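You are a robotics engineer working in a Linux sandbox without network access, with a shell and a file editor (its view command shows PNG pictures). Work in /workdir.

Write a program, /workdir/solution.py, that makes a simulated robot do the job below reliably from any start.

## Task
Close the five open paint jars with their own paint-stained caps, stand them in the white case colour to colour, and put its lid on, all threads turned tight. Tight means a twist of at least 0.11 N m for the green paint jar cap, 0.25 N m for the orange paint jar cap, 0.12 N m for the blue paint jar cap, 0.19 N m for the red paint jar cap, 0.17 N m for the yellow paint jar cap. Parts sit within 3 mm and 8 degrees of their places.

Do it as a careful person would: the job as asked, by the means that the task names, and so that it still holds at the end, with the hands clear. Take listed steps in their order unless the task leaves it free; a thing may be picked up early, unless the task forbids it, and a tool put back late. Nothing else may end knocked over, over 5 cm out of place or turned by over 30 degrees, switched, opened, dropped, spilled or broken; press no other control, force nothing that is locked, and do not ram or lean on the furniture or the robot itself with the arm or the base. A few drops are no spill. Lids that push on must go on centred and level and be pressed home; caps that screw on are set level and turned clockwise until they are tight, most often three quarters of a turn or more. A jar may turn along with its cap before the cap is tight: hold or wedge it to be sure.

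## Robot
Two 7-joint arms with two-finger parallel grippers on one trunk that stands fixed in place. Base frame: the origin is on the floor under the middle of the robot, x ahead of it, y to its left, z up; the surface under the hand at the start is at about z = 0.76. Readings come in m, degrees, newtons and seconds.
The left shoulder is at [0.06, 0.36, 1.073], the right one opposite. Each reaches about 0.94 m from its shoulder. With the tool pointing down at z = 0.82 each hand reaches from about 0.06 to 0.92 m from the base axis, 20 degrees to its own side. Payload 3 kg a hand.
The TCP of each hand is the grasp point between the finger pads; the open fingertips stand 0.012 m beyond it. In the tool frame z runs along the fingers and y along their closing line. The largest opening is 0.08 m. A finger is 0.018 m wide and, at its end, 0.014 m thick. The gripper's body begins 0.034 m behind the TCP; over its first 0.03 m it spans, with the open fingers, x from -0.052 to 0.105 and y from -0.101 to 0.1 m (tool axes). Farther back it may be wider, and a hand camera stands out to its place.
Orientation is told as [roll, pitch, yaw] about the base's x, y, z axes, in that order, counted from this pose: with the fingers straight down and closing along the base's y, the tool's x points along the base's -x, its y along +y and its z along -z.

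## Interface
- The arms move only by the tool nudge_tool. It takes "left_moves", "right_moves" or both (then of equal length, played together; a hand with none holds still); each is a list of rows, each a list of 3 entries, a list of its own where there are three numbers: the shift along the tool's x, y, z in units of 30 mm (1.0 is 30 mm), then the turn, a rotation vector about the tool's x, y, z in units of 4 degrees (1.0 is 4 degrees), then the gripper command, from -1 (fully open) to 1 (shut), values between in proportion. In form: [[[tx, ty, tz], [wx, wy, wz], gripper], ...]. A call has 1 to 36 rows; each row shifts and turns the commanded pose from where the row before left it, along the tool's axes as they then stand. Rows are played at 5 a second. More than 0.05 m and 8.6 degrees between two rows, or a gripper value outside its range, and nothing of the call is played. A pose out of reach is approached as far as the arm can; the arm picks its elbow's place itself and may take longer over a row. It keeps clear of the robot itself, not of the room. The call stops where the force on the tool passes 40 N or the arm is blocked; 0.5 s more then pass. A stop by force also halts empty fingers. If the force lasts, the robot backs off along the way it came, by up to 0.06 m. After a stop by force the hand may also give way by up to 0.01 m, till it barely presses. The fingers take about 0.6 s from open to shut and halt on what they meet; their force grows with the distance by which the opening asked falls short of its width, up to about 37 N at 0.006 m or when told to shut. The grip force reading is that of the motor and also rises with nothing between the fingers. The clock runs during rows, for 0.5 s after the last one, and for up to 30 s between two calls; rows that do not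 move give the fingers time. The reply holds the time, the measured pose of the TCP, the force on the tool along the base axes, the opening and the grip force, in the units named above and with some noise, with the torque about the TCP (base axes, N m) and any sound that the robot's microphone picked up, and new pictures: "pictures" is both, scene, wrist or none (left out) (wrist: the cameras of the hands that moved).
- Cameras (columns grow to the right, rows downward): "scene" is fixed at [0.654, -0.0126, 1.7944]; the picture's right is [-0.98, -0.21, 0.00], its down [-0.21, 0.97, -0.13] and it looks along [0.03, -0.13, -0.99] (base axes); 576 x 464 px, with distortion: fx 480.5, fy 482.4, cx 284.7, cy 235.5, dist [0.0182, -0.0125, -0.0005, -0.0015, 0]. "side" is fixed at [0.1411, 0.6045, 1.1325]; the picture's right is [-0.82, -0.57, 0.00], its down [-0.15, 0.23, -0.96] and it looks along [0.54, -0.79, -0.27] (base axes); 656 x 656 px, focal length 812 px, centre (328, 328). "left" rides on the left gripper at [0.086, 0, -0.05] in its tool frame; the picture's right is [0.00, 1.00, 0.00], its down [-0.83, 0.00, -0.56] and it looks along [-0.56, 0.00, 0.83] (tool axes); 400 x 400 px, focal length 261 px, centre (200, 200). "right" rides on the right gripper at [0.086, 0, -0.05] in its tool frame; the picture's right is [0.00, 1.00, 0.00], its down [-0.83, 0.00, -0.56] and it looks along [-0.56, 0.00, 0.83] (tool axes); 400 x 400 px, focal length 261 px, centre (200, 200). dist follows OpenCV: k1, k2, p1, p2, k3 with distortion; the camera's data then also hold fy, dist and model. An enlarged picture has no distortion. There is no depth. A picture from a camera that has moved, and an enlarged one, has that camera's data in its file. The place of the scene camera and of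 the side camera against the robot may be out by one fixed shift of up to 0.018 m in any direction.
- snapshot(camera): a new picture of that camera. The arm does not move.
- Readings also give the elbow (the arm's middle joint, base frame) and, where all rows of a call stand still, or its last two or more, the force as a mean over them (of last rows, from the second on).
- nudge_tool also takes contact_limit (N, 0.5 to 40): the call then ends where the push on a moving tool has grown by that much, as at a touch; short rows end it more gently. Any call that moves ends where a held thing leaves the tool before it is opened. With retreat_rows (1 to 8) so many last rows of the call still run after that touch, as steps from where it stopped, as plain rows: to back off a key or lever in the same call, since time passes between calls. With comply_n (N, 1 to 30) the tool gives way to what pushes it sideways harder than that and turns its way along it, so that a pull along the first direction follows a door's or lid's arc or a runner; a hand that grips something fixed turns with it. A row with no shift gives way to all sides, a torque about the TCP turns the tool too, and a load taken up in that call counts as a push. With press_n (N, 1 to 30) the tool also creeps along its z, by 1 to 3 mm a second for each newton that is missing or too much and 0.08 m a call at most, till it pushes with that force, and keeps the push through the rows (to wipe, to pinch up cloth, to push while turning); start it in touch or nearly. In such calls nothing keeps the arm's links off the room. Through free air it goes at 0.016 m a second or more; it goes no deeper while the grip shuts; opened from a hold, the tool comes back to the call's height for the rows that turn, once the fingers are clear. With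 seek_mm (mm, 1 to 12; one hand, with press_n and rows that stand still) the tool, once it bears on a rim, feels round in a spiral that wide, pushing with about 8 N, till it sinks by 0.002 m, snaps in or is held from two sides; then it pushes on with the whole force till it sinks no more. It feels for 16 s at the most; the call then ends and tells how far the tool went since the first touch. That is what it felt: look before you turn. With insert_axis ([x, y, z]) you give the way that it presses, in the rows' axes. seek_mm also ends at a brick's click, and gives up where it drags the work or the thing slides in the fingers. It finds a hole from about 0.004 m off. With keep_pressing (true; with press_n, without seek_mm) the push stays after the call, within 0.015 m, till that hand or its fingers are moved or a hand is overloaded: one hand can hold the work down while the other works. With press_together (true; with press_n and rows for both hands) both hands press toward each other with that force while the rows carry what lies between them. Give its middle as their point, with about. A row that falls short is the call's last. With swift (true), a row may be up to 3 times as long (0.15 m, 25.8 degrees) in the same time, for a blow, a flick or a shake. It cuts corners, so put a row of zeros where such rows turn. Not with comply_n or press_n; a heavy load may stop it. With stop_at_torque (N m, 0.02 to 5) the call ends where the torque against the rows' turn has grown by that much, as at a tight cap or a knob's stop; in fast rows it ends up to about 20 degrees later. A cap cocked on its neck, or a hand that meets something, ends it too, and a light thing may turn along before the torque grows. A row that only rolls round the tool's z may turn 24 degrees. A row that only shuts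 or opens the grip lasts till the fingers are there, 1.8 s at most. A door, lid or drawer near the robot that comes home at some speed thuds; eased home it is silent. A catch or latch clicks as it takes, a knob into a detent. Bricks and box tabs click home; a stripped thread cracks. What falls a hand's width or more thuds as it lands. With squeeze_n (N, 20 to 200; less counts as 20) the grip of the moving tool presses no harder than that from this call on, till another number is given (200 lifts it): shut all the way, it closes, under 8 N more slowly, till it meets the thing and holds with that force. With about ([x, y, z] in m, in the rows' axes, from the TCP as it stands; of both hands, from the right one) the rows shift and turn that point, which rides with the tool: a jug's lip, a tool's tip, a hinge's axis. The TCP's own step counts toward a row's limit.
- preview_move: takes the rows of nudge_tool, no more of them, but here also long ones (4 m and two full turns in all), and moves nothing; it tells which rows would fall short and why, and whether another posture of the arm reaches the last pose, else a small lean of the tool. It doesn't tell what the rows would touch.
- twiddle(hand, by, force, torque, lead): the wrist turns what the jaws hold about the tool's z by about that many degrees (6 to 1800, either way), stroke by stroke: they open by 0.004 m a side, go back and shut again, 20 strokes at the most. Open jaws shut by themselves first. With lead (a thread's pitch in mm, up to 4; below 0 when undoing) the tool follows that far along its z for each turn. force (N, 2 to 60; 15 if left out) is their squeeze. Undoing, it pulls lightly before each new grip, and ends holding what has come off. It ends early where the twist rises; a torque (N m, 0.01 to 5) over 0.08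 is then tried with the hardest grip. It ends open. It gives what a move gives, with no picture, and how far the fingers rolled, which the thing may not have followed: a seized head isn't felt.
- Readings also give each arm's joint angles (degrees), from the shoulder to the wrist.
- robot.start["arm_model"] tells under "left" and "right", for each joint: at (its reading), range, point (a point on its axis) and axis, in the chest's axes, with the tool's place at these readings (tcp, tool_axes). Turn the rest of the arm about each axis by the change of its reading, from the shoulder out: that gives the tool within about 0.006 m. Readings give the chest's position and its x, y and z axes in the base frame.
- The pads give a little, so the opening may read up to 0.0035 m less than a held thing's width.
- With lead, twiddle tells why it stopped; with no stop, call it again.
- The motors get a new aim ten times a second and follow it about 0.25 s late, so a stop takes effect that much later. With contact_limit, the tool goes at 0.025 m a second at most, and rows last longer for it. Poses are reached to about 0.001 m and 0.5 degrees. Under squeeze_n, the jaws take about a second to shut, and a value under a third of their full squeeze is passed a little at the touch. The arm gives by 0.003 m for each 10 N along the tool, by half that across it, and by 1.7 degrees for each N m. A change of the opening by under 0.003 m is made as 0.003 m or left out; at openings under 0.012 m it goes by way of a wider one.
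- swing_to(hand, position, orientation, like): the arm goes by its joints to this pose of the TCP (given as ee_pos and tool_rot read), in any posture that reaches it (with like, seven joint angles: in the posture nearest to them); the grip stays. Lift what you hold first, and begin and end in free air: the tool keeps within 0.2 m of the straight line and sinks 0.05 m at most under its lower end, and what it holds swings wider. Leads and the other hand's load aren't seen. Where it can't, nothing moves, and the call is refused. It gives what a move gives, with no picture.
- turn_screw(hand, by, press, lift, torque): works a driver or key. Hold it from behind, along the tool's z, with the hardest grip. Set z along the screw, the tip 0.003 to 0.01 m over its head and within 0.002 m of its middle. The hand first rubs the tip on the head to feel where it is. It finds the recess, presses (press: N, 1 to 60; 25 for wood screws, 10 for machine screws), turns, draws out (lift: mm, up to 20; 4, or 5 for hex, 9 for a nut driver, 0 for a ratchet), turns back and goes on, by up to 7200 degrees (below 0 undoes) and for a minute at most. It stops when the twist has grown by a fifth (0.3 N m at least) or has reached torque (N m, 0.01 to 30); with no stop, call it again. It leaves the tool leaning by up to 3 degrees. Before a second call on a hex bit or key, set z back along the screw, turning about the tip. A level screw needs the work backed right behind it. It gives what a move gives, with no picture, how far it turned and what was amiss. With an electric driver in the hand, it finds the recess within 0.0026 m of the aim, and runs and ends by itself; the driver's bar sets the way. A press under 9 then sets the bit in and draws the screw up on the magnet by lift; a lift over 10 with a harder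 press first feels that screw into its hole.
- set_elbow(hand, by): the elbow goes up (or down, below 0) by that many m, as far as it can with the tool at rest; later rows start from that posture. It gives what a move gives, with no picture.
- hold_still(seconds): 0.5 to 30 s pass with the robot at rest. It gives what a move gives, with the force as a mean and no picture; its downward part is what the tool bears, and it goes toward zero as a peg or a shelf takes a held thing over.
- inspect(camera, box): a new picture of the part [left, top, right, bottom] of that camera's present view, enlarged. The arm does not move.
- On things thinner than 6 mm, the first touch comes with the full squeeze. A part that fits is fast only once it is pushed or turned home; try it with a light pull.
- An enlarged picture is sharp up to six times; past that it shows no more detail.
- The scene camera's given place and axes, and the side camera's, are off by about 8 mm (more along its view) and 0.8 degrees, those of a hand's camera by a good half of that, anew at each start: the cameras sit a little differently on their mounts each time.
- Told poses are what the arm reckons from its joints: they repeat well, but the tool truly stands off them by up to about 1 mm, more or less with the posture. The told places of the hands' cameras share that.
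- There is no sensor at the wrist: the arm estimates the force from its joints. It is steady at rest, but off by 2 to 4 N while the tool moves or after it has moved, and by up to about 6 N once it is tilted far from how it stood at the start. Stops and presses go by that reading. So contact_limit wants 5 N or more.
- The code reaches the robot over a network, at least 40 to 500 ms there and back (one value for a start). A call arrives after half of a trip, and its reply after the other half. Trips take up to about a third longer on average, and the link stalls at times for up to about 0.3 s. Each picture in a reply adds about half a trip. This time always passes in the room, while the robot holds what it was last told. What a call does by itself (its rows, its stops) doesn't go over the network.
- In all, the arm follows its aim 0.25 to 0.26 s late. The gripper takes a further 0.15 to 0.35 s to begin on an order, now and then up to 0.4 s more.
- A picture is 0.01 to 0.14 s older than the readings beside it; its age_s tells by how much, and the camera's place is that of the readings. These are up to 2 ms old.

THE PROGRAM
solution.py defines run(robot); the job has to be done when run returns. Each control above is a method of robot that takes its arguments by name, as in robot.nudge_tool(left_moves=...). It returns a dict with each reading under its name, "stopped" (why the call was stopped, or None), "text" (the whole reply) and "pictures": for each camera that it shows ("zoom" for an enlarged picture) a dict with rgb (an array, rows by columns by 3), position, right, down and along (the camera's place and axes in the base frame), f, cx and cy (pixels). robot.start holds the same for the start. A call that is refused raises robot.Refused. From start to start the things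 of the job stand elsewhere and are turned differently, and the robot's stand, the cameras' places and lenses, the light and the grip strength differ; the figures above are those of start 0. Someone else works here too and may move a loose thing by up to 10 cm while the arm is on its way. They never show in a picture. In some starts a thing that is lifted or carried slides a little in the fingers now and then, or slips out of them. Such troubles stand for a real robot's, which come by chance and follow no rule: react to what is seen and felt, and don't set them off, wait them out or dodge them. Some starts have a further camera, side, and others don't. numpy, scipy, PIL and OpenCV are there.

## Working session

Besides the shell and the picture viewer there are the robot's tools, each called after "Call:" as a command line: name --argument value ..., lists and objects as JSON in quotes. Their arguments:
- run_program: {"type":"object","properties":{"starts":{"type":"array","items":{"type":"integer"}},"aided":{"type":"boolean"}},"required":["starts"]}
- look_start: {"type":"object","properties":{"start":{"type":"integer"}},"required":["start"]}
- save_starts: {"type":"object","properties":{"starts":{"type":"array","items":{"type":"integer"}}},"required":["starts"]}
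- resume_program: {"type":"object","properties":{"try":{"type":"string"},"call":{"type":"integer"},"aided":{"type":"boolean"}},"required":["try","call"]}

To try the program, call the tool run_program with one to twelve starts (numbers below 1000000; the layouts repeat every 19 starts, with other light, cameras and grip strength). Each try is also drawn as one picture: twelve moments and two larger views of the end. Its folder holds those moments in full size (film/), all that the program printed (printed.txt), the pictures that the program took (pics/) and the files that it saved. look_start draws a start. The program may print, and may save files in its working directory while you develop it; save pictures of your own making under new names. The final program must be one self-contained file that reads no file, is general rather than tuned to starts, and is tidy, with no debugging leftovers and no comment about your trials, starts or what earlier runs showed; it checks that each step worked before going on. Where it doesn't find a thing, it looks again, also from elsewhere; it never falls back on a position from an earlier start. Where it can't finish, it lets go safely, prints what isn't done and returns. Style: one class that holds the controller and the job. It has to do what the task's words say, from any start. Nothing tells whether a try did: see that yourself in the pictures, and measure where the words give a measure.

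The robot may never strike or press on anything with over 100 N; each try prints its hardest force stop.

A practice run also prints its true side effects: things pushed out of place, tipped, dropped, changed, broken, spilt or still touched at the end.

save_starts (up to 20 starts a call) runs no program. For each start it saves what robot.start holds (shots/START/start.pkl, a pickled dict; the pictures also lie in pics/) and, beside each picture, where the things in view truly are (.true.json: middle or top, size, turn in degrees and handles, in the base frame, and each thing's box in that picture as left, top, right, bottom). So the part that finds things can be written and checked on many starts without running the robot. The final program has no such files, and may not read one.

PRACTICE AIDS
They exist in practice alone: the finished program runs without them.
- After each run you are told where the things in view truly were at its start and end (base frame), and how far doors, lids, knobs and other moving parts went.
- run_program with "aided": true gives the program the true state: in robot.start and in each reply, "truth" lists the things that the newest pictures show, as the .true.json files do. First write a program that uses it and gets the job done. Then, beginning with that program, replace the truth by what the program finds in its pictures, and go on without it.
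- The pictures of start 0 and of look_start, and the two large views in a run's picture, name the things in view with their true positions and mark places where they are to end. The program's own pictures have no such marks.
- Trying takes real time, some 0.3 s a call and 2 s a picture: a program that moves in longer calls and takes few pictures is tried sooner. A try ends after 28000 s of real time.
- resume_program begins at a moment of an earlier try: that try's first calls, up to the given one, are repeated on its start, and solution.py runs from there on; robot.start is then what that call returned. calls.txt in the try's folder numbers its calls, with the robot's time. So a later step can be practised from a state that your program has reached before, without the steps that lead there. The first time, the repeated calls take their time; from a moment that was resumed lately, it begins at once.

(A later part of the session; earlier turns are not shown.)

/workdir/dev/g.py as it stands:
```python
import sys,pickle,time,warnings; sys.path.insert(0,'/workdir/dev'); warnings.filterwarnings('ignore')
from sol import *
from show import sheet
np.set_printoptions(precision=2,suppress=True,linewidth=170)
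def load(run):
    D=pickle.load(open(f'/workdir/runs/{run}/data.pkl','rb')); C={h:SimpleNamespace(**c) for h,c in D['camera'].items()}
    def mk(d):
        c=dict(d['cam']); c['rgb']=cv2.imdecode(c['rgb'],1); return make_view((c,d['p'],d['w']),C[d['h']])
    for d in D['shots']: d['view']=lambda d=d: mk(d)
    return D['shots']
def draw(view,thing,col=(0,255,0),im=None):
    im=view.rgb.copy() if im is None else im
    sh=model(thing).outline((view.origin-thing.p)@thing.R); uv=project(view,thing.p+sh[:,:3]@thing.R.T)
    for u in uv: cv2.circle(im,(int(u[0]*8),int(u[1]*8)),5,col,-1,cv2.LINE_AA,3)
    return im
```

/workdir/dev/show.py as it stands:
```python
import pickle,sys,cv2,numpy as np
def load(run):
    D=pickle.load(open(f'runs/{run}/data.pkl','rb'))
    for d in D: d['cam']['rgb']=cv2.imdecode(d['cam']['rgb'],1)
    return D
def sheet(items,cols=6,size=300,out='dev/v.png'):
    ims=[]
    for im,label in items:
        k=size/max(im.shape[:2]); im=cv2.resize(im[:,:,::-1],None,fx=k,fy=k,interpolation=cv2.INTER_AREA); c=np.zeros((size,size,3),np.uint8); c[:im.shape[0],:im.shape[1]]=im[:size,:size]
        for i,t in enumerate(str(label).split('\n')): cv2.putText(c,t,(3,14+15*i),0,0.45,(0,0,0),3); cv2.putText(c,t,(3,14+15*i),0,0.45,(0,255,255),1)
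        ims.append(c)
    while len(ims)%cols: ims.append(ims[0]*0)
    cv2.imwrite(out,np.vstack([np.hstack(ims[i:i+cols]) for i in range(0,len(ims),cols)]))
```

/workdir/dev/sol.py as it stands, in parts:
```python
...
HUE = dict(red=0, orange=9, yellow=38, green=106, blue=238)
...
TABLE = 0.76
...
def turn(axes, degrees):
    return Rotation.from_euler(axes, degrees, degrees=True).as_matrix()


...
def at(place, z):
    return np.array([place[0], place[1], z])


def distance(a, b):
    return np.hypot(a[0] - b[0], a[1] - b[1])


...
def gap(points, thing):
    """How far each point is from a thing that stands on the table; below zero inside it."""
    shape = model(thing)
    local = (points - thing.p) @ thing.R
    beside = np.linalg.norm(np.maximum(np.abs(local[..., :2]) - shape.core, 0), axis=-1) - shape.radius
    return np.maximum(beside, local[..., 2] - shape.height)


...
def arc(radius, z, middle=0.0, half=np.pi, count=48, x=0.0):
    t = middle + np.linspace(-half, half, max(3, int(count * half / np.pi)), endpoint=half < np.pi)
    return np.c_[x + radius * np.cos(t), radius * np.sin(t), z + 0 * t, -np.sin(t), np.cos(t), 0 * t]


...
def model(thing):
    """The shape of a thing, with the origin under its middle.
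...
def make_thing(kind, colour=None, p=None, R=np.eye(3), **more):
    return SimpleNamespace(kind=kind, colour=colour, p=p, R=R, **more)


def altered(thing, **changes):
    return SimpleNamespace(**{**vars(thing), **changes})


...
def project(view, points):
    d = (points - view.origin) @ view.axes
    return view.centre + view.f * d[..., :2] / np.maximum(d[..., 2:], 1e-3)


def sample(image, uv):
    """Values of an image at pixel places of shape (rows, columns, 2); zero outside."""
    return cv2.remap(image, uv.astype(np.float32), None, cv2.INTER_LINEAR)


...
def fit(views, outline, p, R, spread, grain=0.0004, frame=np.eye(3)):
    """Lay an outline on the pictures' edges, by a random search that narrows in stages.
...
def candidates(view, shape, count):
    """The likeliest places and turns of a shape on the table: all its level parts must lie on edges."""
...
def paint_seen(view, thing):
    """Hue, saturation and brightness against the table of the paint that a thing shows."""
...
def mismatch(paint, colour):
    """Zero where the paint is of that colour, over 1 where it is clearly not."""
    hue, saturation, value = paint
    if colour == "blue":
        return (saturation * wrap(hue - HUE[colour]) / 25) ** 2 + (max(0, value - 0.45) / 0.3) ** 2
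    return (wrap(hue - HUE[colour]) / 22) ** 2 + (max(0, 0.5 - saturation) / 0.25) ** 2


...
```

View /workdir/dev/v.png

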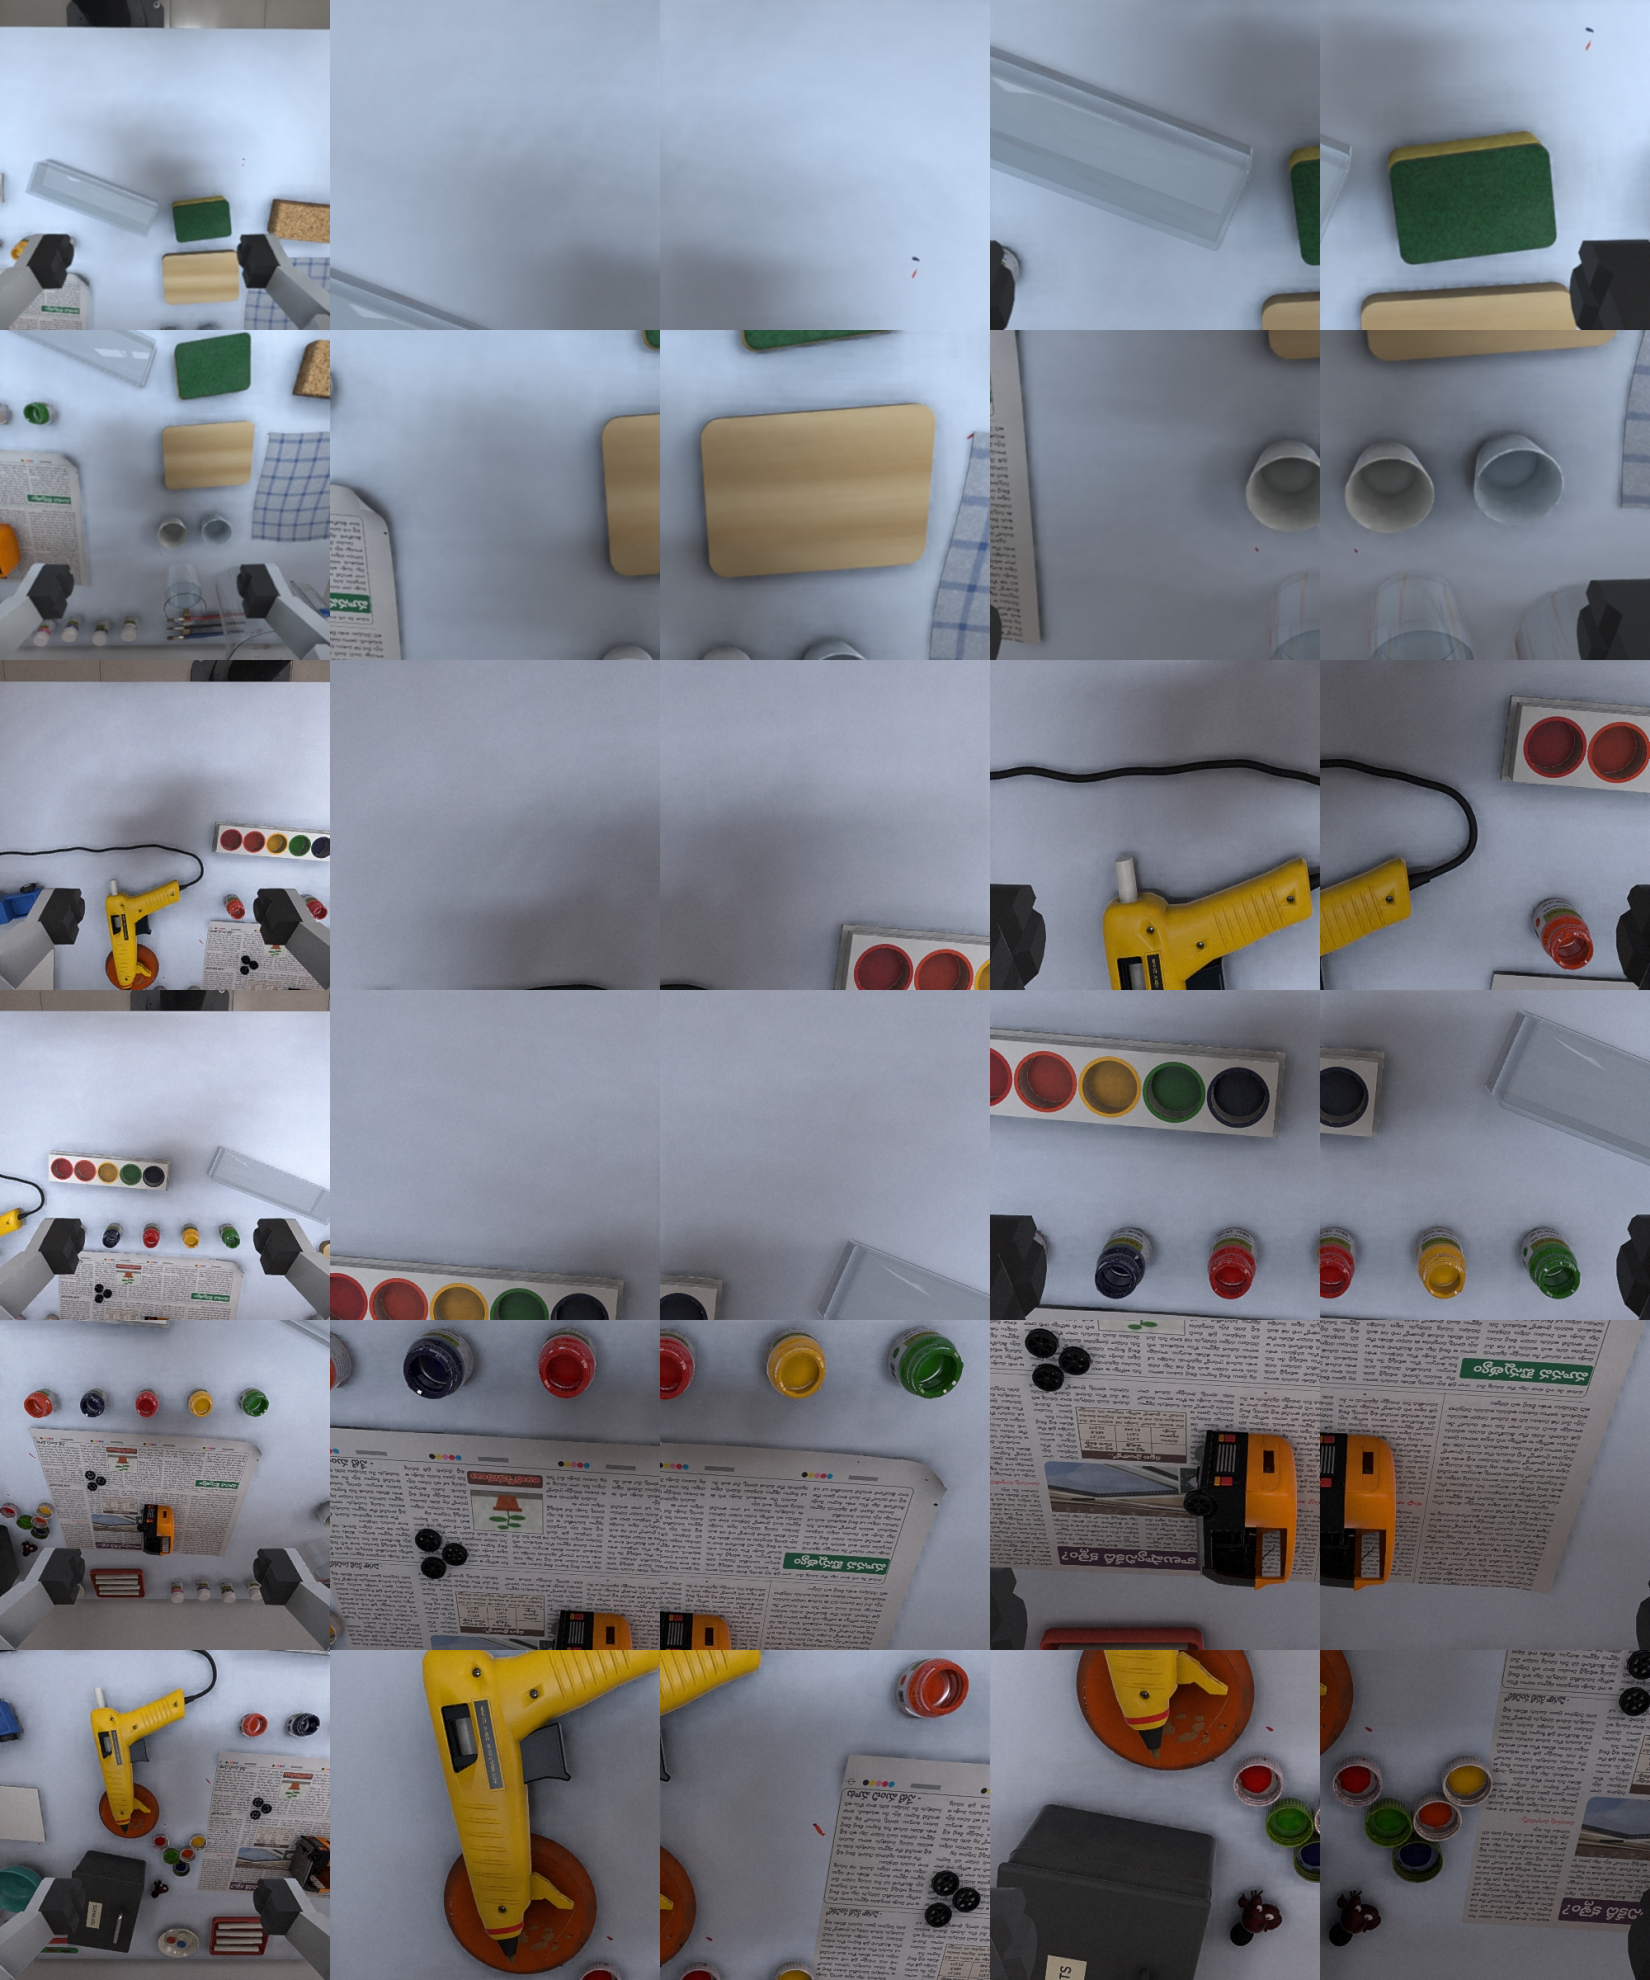

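```bash
cd /workdir && cat > dev/u1.py <<'E'
from g import *
import sol
_te=sol.thin_edges
for blur,gr in((1.4,1),(0.8,1),(0.8,1.5)):
  res={}
  for run in('014_start4','014_start3','014_start9'):
    D=[d for d in load(run) if 'survey' in d['tag']]; T=D[-1]['T']
    for d in D[:60]:
        v=d['view']()
        if v.f<400: continue
        v.cache['thin']=_te(v.rgb,blur)*v.valid[...,None]; pix=(v.origin[2]-TABLE)/v.f
        for kind,cols,suf in(('open jar',[None],' paint jar'),('cap, mouth up',['red','blue'],' paint jar cap')):
            hits={}
            for c in cols:
                th=make_thing(kind,c); sh=model(th)
                for p,R in candidates(v,sh,8):
                    p,R,s=fit([v],sh.outline,p,R,[0.002,0.002,0,0,0,0],gr*pix); x=altered(th,p=p); pt=paint_seen(v,x); mm=min(mismatch(pt,k) for k in HUE)
                    k=min(HUE,key=lambda k:distance(T[k+suf]['centre'],p))
                    if distance(T[k+suf]['centre'],p)<0.009: hits[k]=max(hits.get(k,0),s)
                    elif mm<1:
                        nm=min(T,key=lambda n:distance(T[n]['centre'],p) if 'jar' in n else 9); near=distance(T[nm]['centre'],p)<0.025; cs=gap(p,make_thing('lid',p=at(T['paint case']['centre'],TABLE),R=turn('z',T['paint case']['yaw'])))<0.003
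                        if not cs: res.setdefault(kind+(' false on '+('cap' if 'cap' in nm else 'jar') if near else ' false'),[]).append(s)
            for k in HUE:
                P=at(T[k+suf]['centre'],TABLE)+arc(0.02,sh.height)[:,:3]
                if sample(v.valid,project(v,P)[None]).min()>0.5: res.setdefault(kind+' true',[]).append(hits.get(k,0))
  print(blur,gr)
  for k in sorted(res): print('  ',k,len(res[k]),np.percentile(res[k],[0,10,50,90,100]))
E
time python dev/u1.py
```

```text
1.4 1
   cap, mouth up false 319 [0.11 0.16 0.21 0.28 0.37]
   cap, mouth up false on cap 4 [0.32 0.33 0.36 0.37 0.37]
   cap, mouth up false on jar 141 [0.21 0.35 0.43 0.5  0.54]
   cap, mouth up true 45 [0.42 0.44 0.48 0.56 0.59]
   open jar false 122 [0.08 0.11 0.17 0.22 0.32]
   open jar false on cap 61 [0.2  0.24 0.28 0.33 0.36]
   open jar false on jar 3 [0.14 0.18 0.33 0.39 0.4 ]
   open jar true 32 [0.35 0.39 0.44 0.5  0.58]
0.8 1
   cap, mouth up false 320 [0.15 0.19 0.24 0.31 0.42]
   cap, mouth up false on cap 1 [0.43 0.43 0.43 0.43 0.43]
   cap, mouth up false on jar 141 [0.24 0.39 0.47 0.54 0.59]
   cap, mouth up true 45 [0.43 0.51 0.59 0.62 0.68]
   open jar false 122 [0.06 0.12 0.19 0.24 0.32]
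   open jar false on cap 61 [0.25 0.28 0.32 0.35 0.4 ]
   open jar false on jar 3 [0.19 0.23 0.4  0.46 0.47]
   open jar true 32 [0.42 0.46 0.52 0.58 0.63]
0.8 1.5
   cap, mouth up false 317 [0.17 0.23 0.31 0.4  0.56]
   cap, mouth up false on jar 142 [0.3  0.55 0.64 0.73 0.77]
   cap, mouth up true 45 [0.5  0.66 0.73 0.77 0.84]
   open jar false 125 [0.06 0.14 0.24 0.31 0.4 ]
   open jar false on cap 61 [0.32 0.36 0.41 0.45 0.53]
   open jar false on jar 2 [0.51 0.52 0.54 0.57 0.57]
   open jar true 32 [0.57 0.6  0.66 0.72 0.75]
real	3m2.442s
user	5m45.236s
sys	0m8.416s
```

```bash
cd /workdir; cat dev/top.py
```

```text
"""Close five paint jars with their own caps, stand them in their case and put its lid on.

Everything is found with the hand cameras, by laying outline models on the edges in their pictures.
The right hand takes a cap, the left hand turns it over, and the right hand screws it on. The left
hand then holds the jar while the right one tightens the cap. Each step is checked by sight or touch;
after a mishap the hands put down what they hold, the parts are found anew and the step is repeated.
"""
import colorsys
import itertools
from types import SimpleNamespace

import cv2
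import numpy as np
from scipy import fft, ndimage
from scipy.optimize import linear_sum_assignment
from scipy.spatial.transform import Rotation

TWIST = dict(red=0.19, orange=0.25, yellow=0.17, green=0.11, blue=0.12)  # N m that count as tight
HUE = dict(red=0, orange=9, yellow=38, green=106, blue=238)
CAP_RADIUS = dict(red=0.015, orange=0.015, yellow=0.015, green=0.015, blue=0.0165)
CAP_HEIGHT = 0.012
CLOSED_HEIGHT = 0.0417
THREAD_PITCH = 0.0027
WELLS = 0.038 * np.arange(-2, 3)  # along the case
WELL_FLOOR = 0.004
LID_SEAT = 0.006
TABLE = 0.76

SIDE = dict(left=1, right=-1)
UP = np.array([0.0, 0.0, 1.0])
TOOL_DOWN = np.diag([-1.0, 1.0, -1.0])
LENS = np.array([0.086, 0.0, -0.05])
LENS_AXES = Rotation.from_euler("xyz", [-34.2, 0, 90], degrees=True).as_matrix()
WRIST_GIVE = 1.7  # degrees for each N m
GENTLE, HARD = 20, 200  # squeeze, N
CRUISE = TABLE + 0.15


# ---------------------------------------------------------------- geometry

def turn(axes, degrees):
    return Rotation.from_euler(axes, degrees, degrees=True).as_matrix()


def down(yaw=0.0, tilt=0.0):
    """Orientation of a hand that points down; a positive tilt raises its camera."""
    return turn("yz", [tilt, yaw]) @ TOOL_DOWN


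def wrap(angle, period=360):
    return (angle + period / 2) % period - period / 2


def at(place, z):
    return np.array([place[0], place[1], z])


def distance(a, b):
    return np.hypot(a[0] - b[0], a[1] - b[1])


def heading(R):
    return np.degrees(np.arctan2(R[1, 0], R[0, 0]))


def turn_between(A, B):
    return Rotation.from_matrix(A.T @ B).as_rotvec(degrees=True)


def box_points(x, y, z, step):
    axes = [np.linspace(low, high, max(2, int((high - low) / step) + 1)) for low, high in (x, y, z)]
    points = np.array(list(itertools.product(*axes)))
    return points[(np.isclose(points, points.min(0)) | np.isclose(points, points.max(0))).any(1)]


def body_points():
    """Surface points of the gripper's body, wrist and camera, in tool axes."""
    bar = box_points((-0.02, 0.02), (-0.102, 0.102), (-0.09, -0.034), 0.01)
    bar[:, 0] *= 1 + 6.4 * (-0.034 - bar[:, 2])
    return np.vstack([bar, box_points((-0.054, -0.03), (-0.02, 0.02), (-0.086, -0.048), 0.012),
                      box_points((0.07, 0.104), (-0.015, 0.015), (-0.085, -0.05), 0.012)])


def finger_points(width):
    finger = box_points((-0.009, 0.009), (0, 0.014), (-0.034, 0.012), 0.0045)
    finger[:, 1] = width / 2 + finger[:, 1] * (1 + 33 * np.maximum(-0.008 - finger[:, 2], 0))
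    return np.vstack([finger, finger * [1, -1, 1]])


def gap(points, thing):
    """How far each point is from a thing that stands on the table; below zero inside it."""
    shape = model(thing)
    local = (points - thing.p) @ thing.R
    beside = np.linalg.norm(np.maximum(np.abs(local[..., :2]) - shape.core, 0), axis=-1) - shape.radius
    return np.maximum(beside, local[..., 2] - shape.height)


def table_grid(middle, half, step):
    offsets = np.arange(-half, half, step)
    return np.stack(np.meshgrid(middle[0] + offsets, middle[1] + offsets, TABLE), -1)[:, :, 0]


# ---------------------------------------------------------------- outline models
# An outline is an array with one row of place and direction for each of its points.

def segment(a, b, count=20):
    a, b = np.array(a, float), np.array(b, float)
    return np.c_[np.linspace(a, b, count), np.tile((b - a) / np.linalg.norm(b - a), (count, 1))]


def arc(radius, z, middle=0.0, half=np.pi, count=48, x=0.0):
    t = middle + np.linspace(-half, half, max(3, int(count * half / np.pi)), endpoint=half < np.pi)
    return np.c_[x + radius * np.cos(t), radius * np.sin(t), z + 0 * t, -np.sin(t), np.cos(t), 0 * t]


def oblong(a, b, z):
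    return np.vstack([segment((-a, s * b, z), (a, s * b, z), 32) for s in (-1, 1)]
                     + [segment((s * a, -b, z), (s * a, b, z), 32) for s in (-1, 1)])


def facing(eye, radius):
    """Middle and half width (radians) of the side of an upright cylinder that faces the eye."""
    return np.arctan2(eye[1], eye[0]), np.arccos(min(1.0, radius / (np.hypot(*eye[:2]) + 1e-9)))


def wall(eye, radius, low, high):
    """The two side lines of an upright cylinder."""
    middle, half = facing(eye, radius)
    if half < 0.5:
        return np.zeros((0, 6))
    feet = [radius * np.array([np.cos(t), np.sin(t)]) for t in (middle - half, middle + half)]
    return np.vstack([segment(at(xy, low), at(xy, high), int((high - low) / 0.002)) for xy in feet])


def jar_body(eye):
    side = facing(eye, 0.015)
    return [arc(0.0149, 0.002, *side), arc(0.0145, 0.0256, *side, count=24), wall(eye, 0.015, 0.003, 0.024)]


def cap_side(eye, radius, z):
    return [arc(radius - 0.0002, z, *facing(eye, radius)), wall(eye, radius - 0.0002, z + 0.001, z + 0.011)]


def lid_mouth(eye):
    mouth = oblong(0.102, 0.0265, 0.0)
    outward = np.sign(mouth[:, :3]) * mouth[:, [4, 3, 5]]
    return [mouth[((eye - mouth[:, :3]) * outward).sum(1) > 0]]


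def model(thing):
    """The shape of a thing, with the origin under its middle.

    `parts` are level pieces of its outline that show from all sides, `sides(eye)` gives the rest.
    `paint` is the height and the range of radii where its colour shows."""
    def quarters(z, *radii):
        return [np.vstack(pieces) for pieces in zip(*[np.split(arc(r, z), 4) for r in radii])]

    r = CAP_RADIUS.get(thing.colour, 0.015)
    shape = dict(radius=r, core=(0, 0), yaws=[0], paint=None, least=0.5, sides=lambda eye: [])
    if thing.kind == "cap, mouth up":
        shape.update(height=CAP_HEIGHT, parts=quarters(CAP_HEIGHT, r - 0.0004, r - 0.0016), paint=(0.003, 0.001, 0.005),
                     sides=lambda eye: cap_side(eye, r - 0.0005, 0))
    elif thing.kind == "cap":
        shape.update(height=CAP_HEIGHT, parts=quarters(CAP_HEIGHT, r - 0.0011), sides=lambda eye: cap_side(eye, r, 0))
    elif thing.kind == "open jar":
        shape.update(height=0.038, radius=0.015, parts=quarters(0.038, 0.0095, 0.0114), paint=(0.038, 0.003, 0.011),
                     sides=lambda eye: jar_body(eye) + [arc(0.0121, 0.034, *facing(eye, 0.012))])
    elif thing.kind == "closed jar":
        shape.update(height=CLOSED_HEIGHT, parts=quarters(CLOSED_HEIGHT, r - 0.0011), least=0.45,
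                     sides=lambda eye: jar_body(eye) + cap_side(eye, r, CLOSED_HEIGHT - CAP_HEIGHT))
    elif thing.kind == "well":
        shape.update(height=0.018, parts=quarters(0.018, 0.0159, 0.0182), paint=(0.018, 0.0166, 0.0175), least=0.45)
    else:
        shape.update(radius=0.005, core=(0.097, 0.0215), yaws=np.arange(0, 180, 3), least=0.35)
        if thing.kind == "lid":
            shape.update(height=0.044, parts=np.split(oblong(0.102, 0.0265, 0.0437), 4), sides=lid_mouth)
        else:
            tops = {x: arc(CAP_RADIUS[colour] - 0.0008, WELL_FLOOR + CLOSED_HEIGHT, x=x) for x, colour in thing.filled.items()}
            shape.update(height=0.046 if tops else 0.018, parts=[tops.get(x, arc(0.018, 0.018, x=x)) for x in WELLS])
    shape = SimpleNamespace(**shape)
    shape.outline = lambda eye: np.vstack(shape.parts + shape.sides(eye))
    return shape


def make_thing(kind, colour=None, p=None, R=np.eye(3), **more):
    return SimpleNamespace(kind=kind, colour=colour, p=p, R=R, **more)


def altered(thing, **changes):
    return SimpleNamespace(**{**vars(thing), **changes})


# ---------------------------------------------------------------- pictures

def project(view, points):
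    d = (points - view.origin) @ view.axes
    return view.centre + view.f * d[..., :2] / np.maximum(d[..., 2:], 1e-3)


def sample(image, uv):
    """Values of an image at pixel places of shape (rows, columns, 2); zero outside."""
    return cv2.remap(image, uv.astype(np.float32), None, cv2.INTER_LINEAR)


def finger_pieces(width):
    """Corners of the convex pieces of both fingers, in tool axes."""
    pieces = (((-0.001, 0.015, 0.0115), (-0.001, 0.015, -0.008)), ((0.003, 0.016, -0.006), (0.012, 0.028, -0.034)))
    return [np.array([[x, side * (width / 2 + y), z] for *ys, z in piece for y in ys for x in (-0.011, 0.0095)])
            for side in (-1, 1) for piece in pieces]


def make_view(shot, camera):
    """A hand camera's picture with its true pose, and a mask of what the fingers leave free."""
    picture, p, width = shot
    told = Rotation.from_matrix(np.c_[picture["right"], picture["down"], picture["along"]]).as_matrix()
    R = told @ LENS_AXES.T
    view = SimpleNamespace(rgb=picture["rgb"], f=picture["f"], centre=np.array([picture["cx"], picture["cy"]]) - 0.5,
                           origin=p + R @ camera.place, axes=R @ camera.axes, white=camera.white, cache={})
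    valid = np.ones(view.rgb.shape[:2], np.uint8)
    for corners in finger_pieces(width):
        cv2.fillConvexPoly(valid, cv2.convexHull(project(view, p + corners @ R.T).round().astype(np.int32)), 0)
    view.valid = cv2.erode(valid, np.ones((5, 5), np.uint8), borderValue=0).astype(np.float32)
    return view


def thin_edges(rgb, blur):
    """Colour edges one pixel wide, as vectors of twice their angle that are at most 1 long."""
    r, g, b = np.moveaxis(np.log(cv2.GaussianBlur(rgb.astype(np.float32), (0, 0), blur) + 25), -1, 0)
    image = np.dstack([(r + g + b) / 3, 1.3 * (r - g), 1.3 * (b - (r + g) / 2)])
    gx, gy = (cv2.Sobel(image, -1, i, 1 - i, scale=blur / 8) for i in (1, 0))
    field = np.dstack([(gx * gx - gy * gy).sum(2), 2 * (gx * gy).sum(2)])
    power = np.linalg.norm(field, axis=2) + 1e-12
    angle = np.arctan2(field[..., 1], field[..., 0]) / 2
    across = np.dstack([np.cos(angle), np.sin(angle)])
    grid = np.dstack(np.meshgrid(np.arange(rgb.shape[1]), np.arange(rgb.shape[0])))
    ridge = (power >= sample(power, grid + across)) & (power > sample(power, grid - across))
    noise = np.clip(25 * np.percentile(power, 25), 0.006 ** 2, 0.02 ** 2)
    return field * (ridge / (power + noise))[..., None].astype(np.float32)


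def widen(field, sigma):
    field = cv2.GaussianBlur(field, (0, 0), sigma) * np.float32(2.5 * sigma)
    return field / np.maximum(1, np.linalg.norm(field, axis=2, keepdims=True))


def edges(view, sigma):
    sigma = round(max(sigma, 0.9), 1)
    if "thin" not in view.cache:
        view.cache["thin"] = thin_edges(view.rgb, 1.0 if view.f < 500 else 1.4) * view.valid[..., None]
    if sigma not in view.cache:
        view.cache[sigma] = widen(view.cache["thin"], sigma)
    return view.cache[sigma]


def fit(views, outline, p, R, spread, grain=0.0004, frame=np.eye(3)):
    """Lay an outline on the pictures' edges, by a random search that narrows in stages.

    outline(eye) is the outline in the model's axes, as seen from that place in those axes. `spread`
    is how far the pose may be out: three shifts (m) and three turns (degrees) in `frame`.
    Returns the place, the axes and the share of the outline that lies on edges."""
    def scorer():
        terms, shown = [], 0
        for view in views:
            shape = outline((view.origin - p) @ R)
            arm = shape[:, :3] @ R.T
            uv = project(view, p + arm)
            along = project(view, p + arm + 1e-4 * shape[:, 3:] @ R.T) - uv
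            angle = 2 * np.arctan2(along[:, 1], along[:, 0])
            steps = [axis + 0 * arm for axis in frame.T] + [np.cross(axis, arm) for axis in frame.T]
            slope = np.array([project(view, p + arm + 1e-4 * step) - uv for step in steps]) / 1e-4
            field = edges(view, blur * view.f / np.linalg.norm(p - view.origin))
            terms.append((field, uv, slope.reshape(6, -1), -np.c_[np.cos(angle), np.sin(angle)]))
            shown += sample(view.valid, uv[None]).sum()
        count = max(shown, 0.6 * sum(len(term[1]) for term in terms))
        return lambda moves: sum(np.einsum("knc,nc->k", sample(field, uv + (moves @ slope).reshape(len(moves), -1, 2)), want)
                                 for field, uv, slope, want in terms) / count

    spread = np.r_[spread[:3], np.radians(spread[3:])]
    rng = np.random.default_rng(0)
    total, width, blur = np.zeros(6), spread.copy(), max(grain, spread[:3].max() / 6)
    for stage in range(8):
        support, best = scorer(), np.zeros(6)
        for _ in range(3):
            moves = best + np.r_[np.zeros((1, 6)), rng.normal(size=(500 if stage else 2500, 6))] * width
            value = support(moves) - 0.01 * (((total + moves) / (spread + 1e-9)) ** 2).sum(1)
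            elite = moves[np.argsort(value)[-12:]]
            best = elite[-1]
            width = 0.5 * width + 0.5 * np.minimum(width, np.sqrt(((elite - best) ** 2).mean(0)))
        total += best
        p, R = p + frame @ best[:3], Rotation.from_rotvec(frame @ best[3:]).as_matrix() @ R
        blur = max(grain, blur * 0.65)
        width = np.maximum(2 * width, spread * 0.3 * 0.6 ** stage)
    return p, R, float(scorer()(np.zeros((1, 6)))[0])


def calibrate(pictures):
    """A hand camera's true pose, from the dark pads of the open fingers, and its white, from the table."""
    rgb = np.max([cv2.GaussianBlur(picture["rgb"], (0, 0), 0.5) for picture in pictures], 0)
    view = SimpleNamespace(rgb=rgb, f=pictures[0]["f"], centre=np.array([pictures[0]["cx"], pictures[0]["cy"]]) - 0.5,
                           origin=LENS, axes=LENS_AXES, valid=np.ones(rgb.shape[:2], np.float32), cache={})
    grey = rgb.mean(2).astype(np.float32)
    dark = cv2.GaussianBlur(np.clip(0.6 - grey / np.median(grey), 0, 0.2), (0, 0), 12)
    pads = np.array([[0.0057, side * 0.0425, -0.0011] for side in (-1, 1)])
    shifts = np.array(list(itertools.product(*[np.arange(-0.018, 0.018, 0.00075)] * 3)))
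    darkness = sample(dark, project(view, pads + shifts[:, None]).reshape(-1, 96, 2)).reshape(-1, 2).sum(1)
    outline = np.vstack([segment((0.0084, side * 0.0405, 0.01), (0.0084, side * 0.0485, 0.01)) for side in (-1, 1)]
                        + [segment((0.0084, side * 0.0495, -0.003), (0.0084, side * 0.0495, 0.009)) for side in (-1, 1)])
    p, R, support = fit([view], lambda eye: outline, shifts[darkness.argmax()], np.eye(3),
                        [0.0015, 0.0015, 0.0015, 0, 0, 0.5], 0.0003, LENS_AXES)
    pixels = np.concatenate([picture["rgb"].reshape(-1, 3) for picture in pictures]).astype(float)
    pixels = pixels[(pixels.max(1) < 250) & (pixels.min(1) > 70)]
    white = np.median(pixels / pixels.mean(1, keepdims=True), 0)
    return SimpleNamespace(place=(LENS - p) @ R, axes=R.T @ LENS_AXES, white=white, support=support)


def candidates(view, shape, count):
    """The likeliest places and turns of a shape on the table: all its level parts must lie on edges."""
    ray = view.axes @ np.r_[(np.array(view.rgb.shape[1::-1]) / 2 - view.centre) / view.f, 1]
    depth = (TABLE + shape.height - view.origin[2]) / ray[2]
    pixel = 1.15 * depth / view.f
    step = max(pixel, 0.0005)
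    grid = table_grid(view.origin + depth * ray, min(190 * step, 280 * pixel), step)
    size = [fft.next_fast_len(len(grid) + int((shape.core[0] + 0.02) / step))] * 2
    spectra = {}
    for z in {part[0, 2] for part in shape.parts}:
        uv = project(view, grid + z * UP)
        shown = cv2.erode(sample(view.valid, uv), np.ones((5, 5)))
        field = widen(thin_edges(sample(view.rgb, uv), 0.8) * shown[..., None], 1.0)
        spectra[z] = fft.fft2(field[..., 0] + 1j * field[..., 1], size)
    maps = []
    for yaw in shape.yaws:
        R, votes = turn("z", yaw)[:2, :2], []
        for part in shape.parts:
            column, row = np.round(part[:, :2] @ R.T / step).astype(int).T
            kernel = np.zeros(size, np.complex64)
            np.add.at(kernel, (row, column), -(part[:, 3:5] @ R.T @ [1, 1j]) ** 2 / len(part))
            votes.append(fft.ifft2(spectra[part[0, 2]] * fft.fft2(kernel).conj()).real[:len(grid), :len(grid)])
        maps.append((np.mean(votes, 0) + np.min(votes, 0)) / 2)
    score = np.max(maps, 0)
    peaks = np.argwhere((score == ndimage.maximum_filter(score, 15)) & (score > 0.18))
    peaks = sorted(map(tuple, peaks), key=lambda peak: -score[peak])[:count]
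    return [(grid[peak], turn("z", shape.yaws[np.argmax([votes[peak] for votes in maps])])) for peak in peaks]


def paint_seen(view, thing):
    """Hue, saturation and brightness against the table of the paint that a thing shows."""
    z, inner, outer = model(thing).paint
    points = thing.p + np.vstack([arc(r, z, count=24)[:, :3] for r in np.linspace(inner, outer, 4)])
    rgb = np.median(sample(view.rgb, project(view, points)[None])[0], 0) / view.white
    hue, saturation, value = colorsys.rgb_to_hsv(*rgb + 1e-3)
    return 360 * hue, saturation, value / np.percentile(view.rgb, 75)


def mismatch(paint, colour):
    """Zero where the paint is of that colour, over 1 where it is clearly not."""
    hue, saturation, value = paint
    if colour == "blue":
        return (saturation * wrap(hue - HUE[colour]) / 25) ** 2 + (max(0, value - 0.45) / 0.3) ** 2
    return (wrap(hue - HUE[colour]) / 22) ** 2 + (max(0, 0.5 - saturation) / 0.25) ** 2


def sightings(view, thing, count=8):
    """All things in a picture that are shaped like this one, the clearest first."""
    shape, found = model(thing), []
    pixel = (view.origin[2] - TABLE) / view.f
    for p, R in candidates(view, shape, count):
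        p, R, support = fit([view], shape.outline, p, R, [0.002, 0.002, 0, 0, 0, 1.5 * any(shape.core)], max(0.0004, pixel))
        if support >= shape.least:
            seen = altered(thing, p=p, R=R, support=support)
            seen.paint = shape.paint and paint_seen(view, seen)
            found.append(seen)
    return sorted(found, key=lambda seen: -seen.support)


def sort_by_colour(found):
    """One thing for each colour, as far as there is one, out of sightings that may repeat each other."""
    distinct = []
    for seen in sorted(found, key=lambda seen: -seen.support):
        if all(distance(seen.p, other.p) > 0.022 for other in distinct):
            distinct.append(seen)
    if not distinct:
        return {}
    misfit = np.array([[mismatch(seen.paint, colour) for colour in HUE] for seen in distinct])
    cost = np.where(misfit < 1, misfit - 4 * np.array([[seen.support] for seen in distinct]), 10)
    return {list(HUE)[j]: altered(distinct[i], colour=list(HUE)[j])
            for i, j in zip(*linear_sum_assignment(cost)) if misfit[i, j] < 1}


def solid_mask(view):
    """Pixels that are much darker or more colourful than the table."""
    rgb = cv2.GaussianBlur(view.rgb, (0, 0), 0.7) / view.white
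    low, high = rgb.min(2), rgb.max(2)
    mask = ((low < 0.42 * np.percentile(low, 70)) | (low + 5 < 0.6 * (high + 5))).astype(np.uint8)
    return cv2.morphologyEx(mask, cv2.MORPH_CLOSE, np.ones((7, 7), np.uint8)).astype(np.float32)


def obstacle_field(views, middle, known):
    """A function that tells how far points are from what looks solid in all views, known things aside."""
    step = 0.003
    grid = table_grid(middle, 0.17, step)
    levels = np.arange(0.009, 0.13, step)
    masks = [solid_mask(view) for view in views]
    heights = np.zeros(grid.shape[:2], np.float32)
    for z in levels:
        solid, looks = np.ones(grid.shape[:2], bool), 0
        for view, mask in zip(views, masks):
            uv = project(view, grid + z * UP)
            shown = sample(view.valid, uv) > 0.99
            solid &= ~shown | (sample(mask, uv) > 0.5)
            looks = looks + shown
        heights[solid & (looks >= 2)] = z
    for thing in known:
        heights[gap(grid, thing) < 0.007] = 0
    heights = cv2.morphologyEx(heights, cv2.MORPH_OPEN, np.ones((2, 2), np.uint8))
    layers = step * np.arange(60)
    free = (layers > heights[..., None] + 1e-4) | (heights[..., None] == 0)
    free[0, 0, 0] = False
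    room = ndimage.distance_transform_edt(free) - ndimage.distance_transform_edt(~free)
    return lambda points: step * (ndimage.map_coordinates(
        room, ((points - grid[0, 0]) / step)[:, [1, 0, 2]].T, order=1, mode="nearest") - 1)


def bare_table(views, grid):
    """How far each place of a grid is from anything but bare table."""
    busy, shown = np.zeros(grid.shape[:2], bool), np.zeros(grid.shape[:2], bool)
    for view in views:
        uv = project(view, grid)
        valid = cv2.erode(view.valid, np.ones((9, 9)))
        marks = np.linalg.norm(edges(view, 1.5), axis=2) > 0.85
        busy |= sample(marks * valid, uv) > 0.5
        shown |= sample(valid, uv) > 0.5
    return ndimage.distance_transform_edt(shown & ~busy) * distance(grid[0, 0], grid[0, 1])
```

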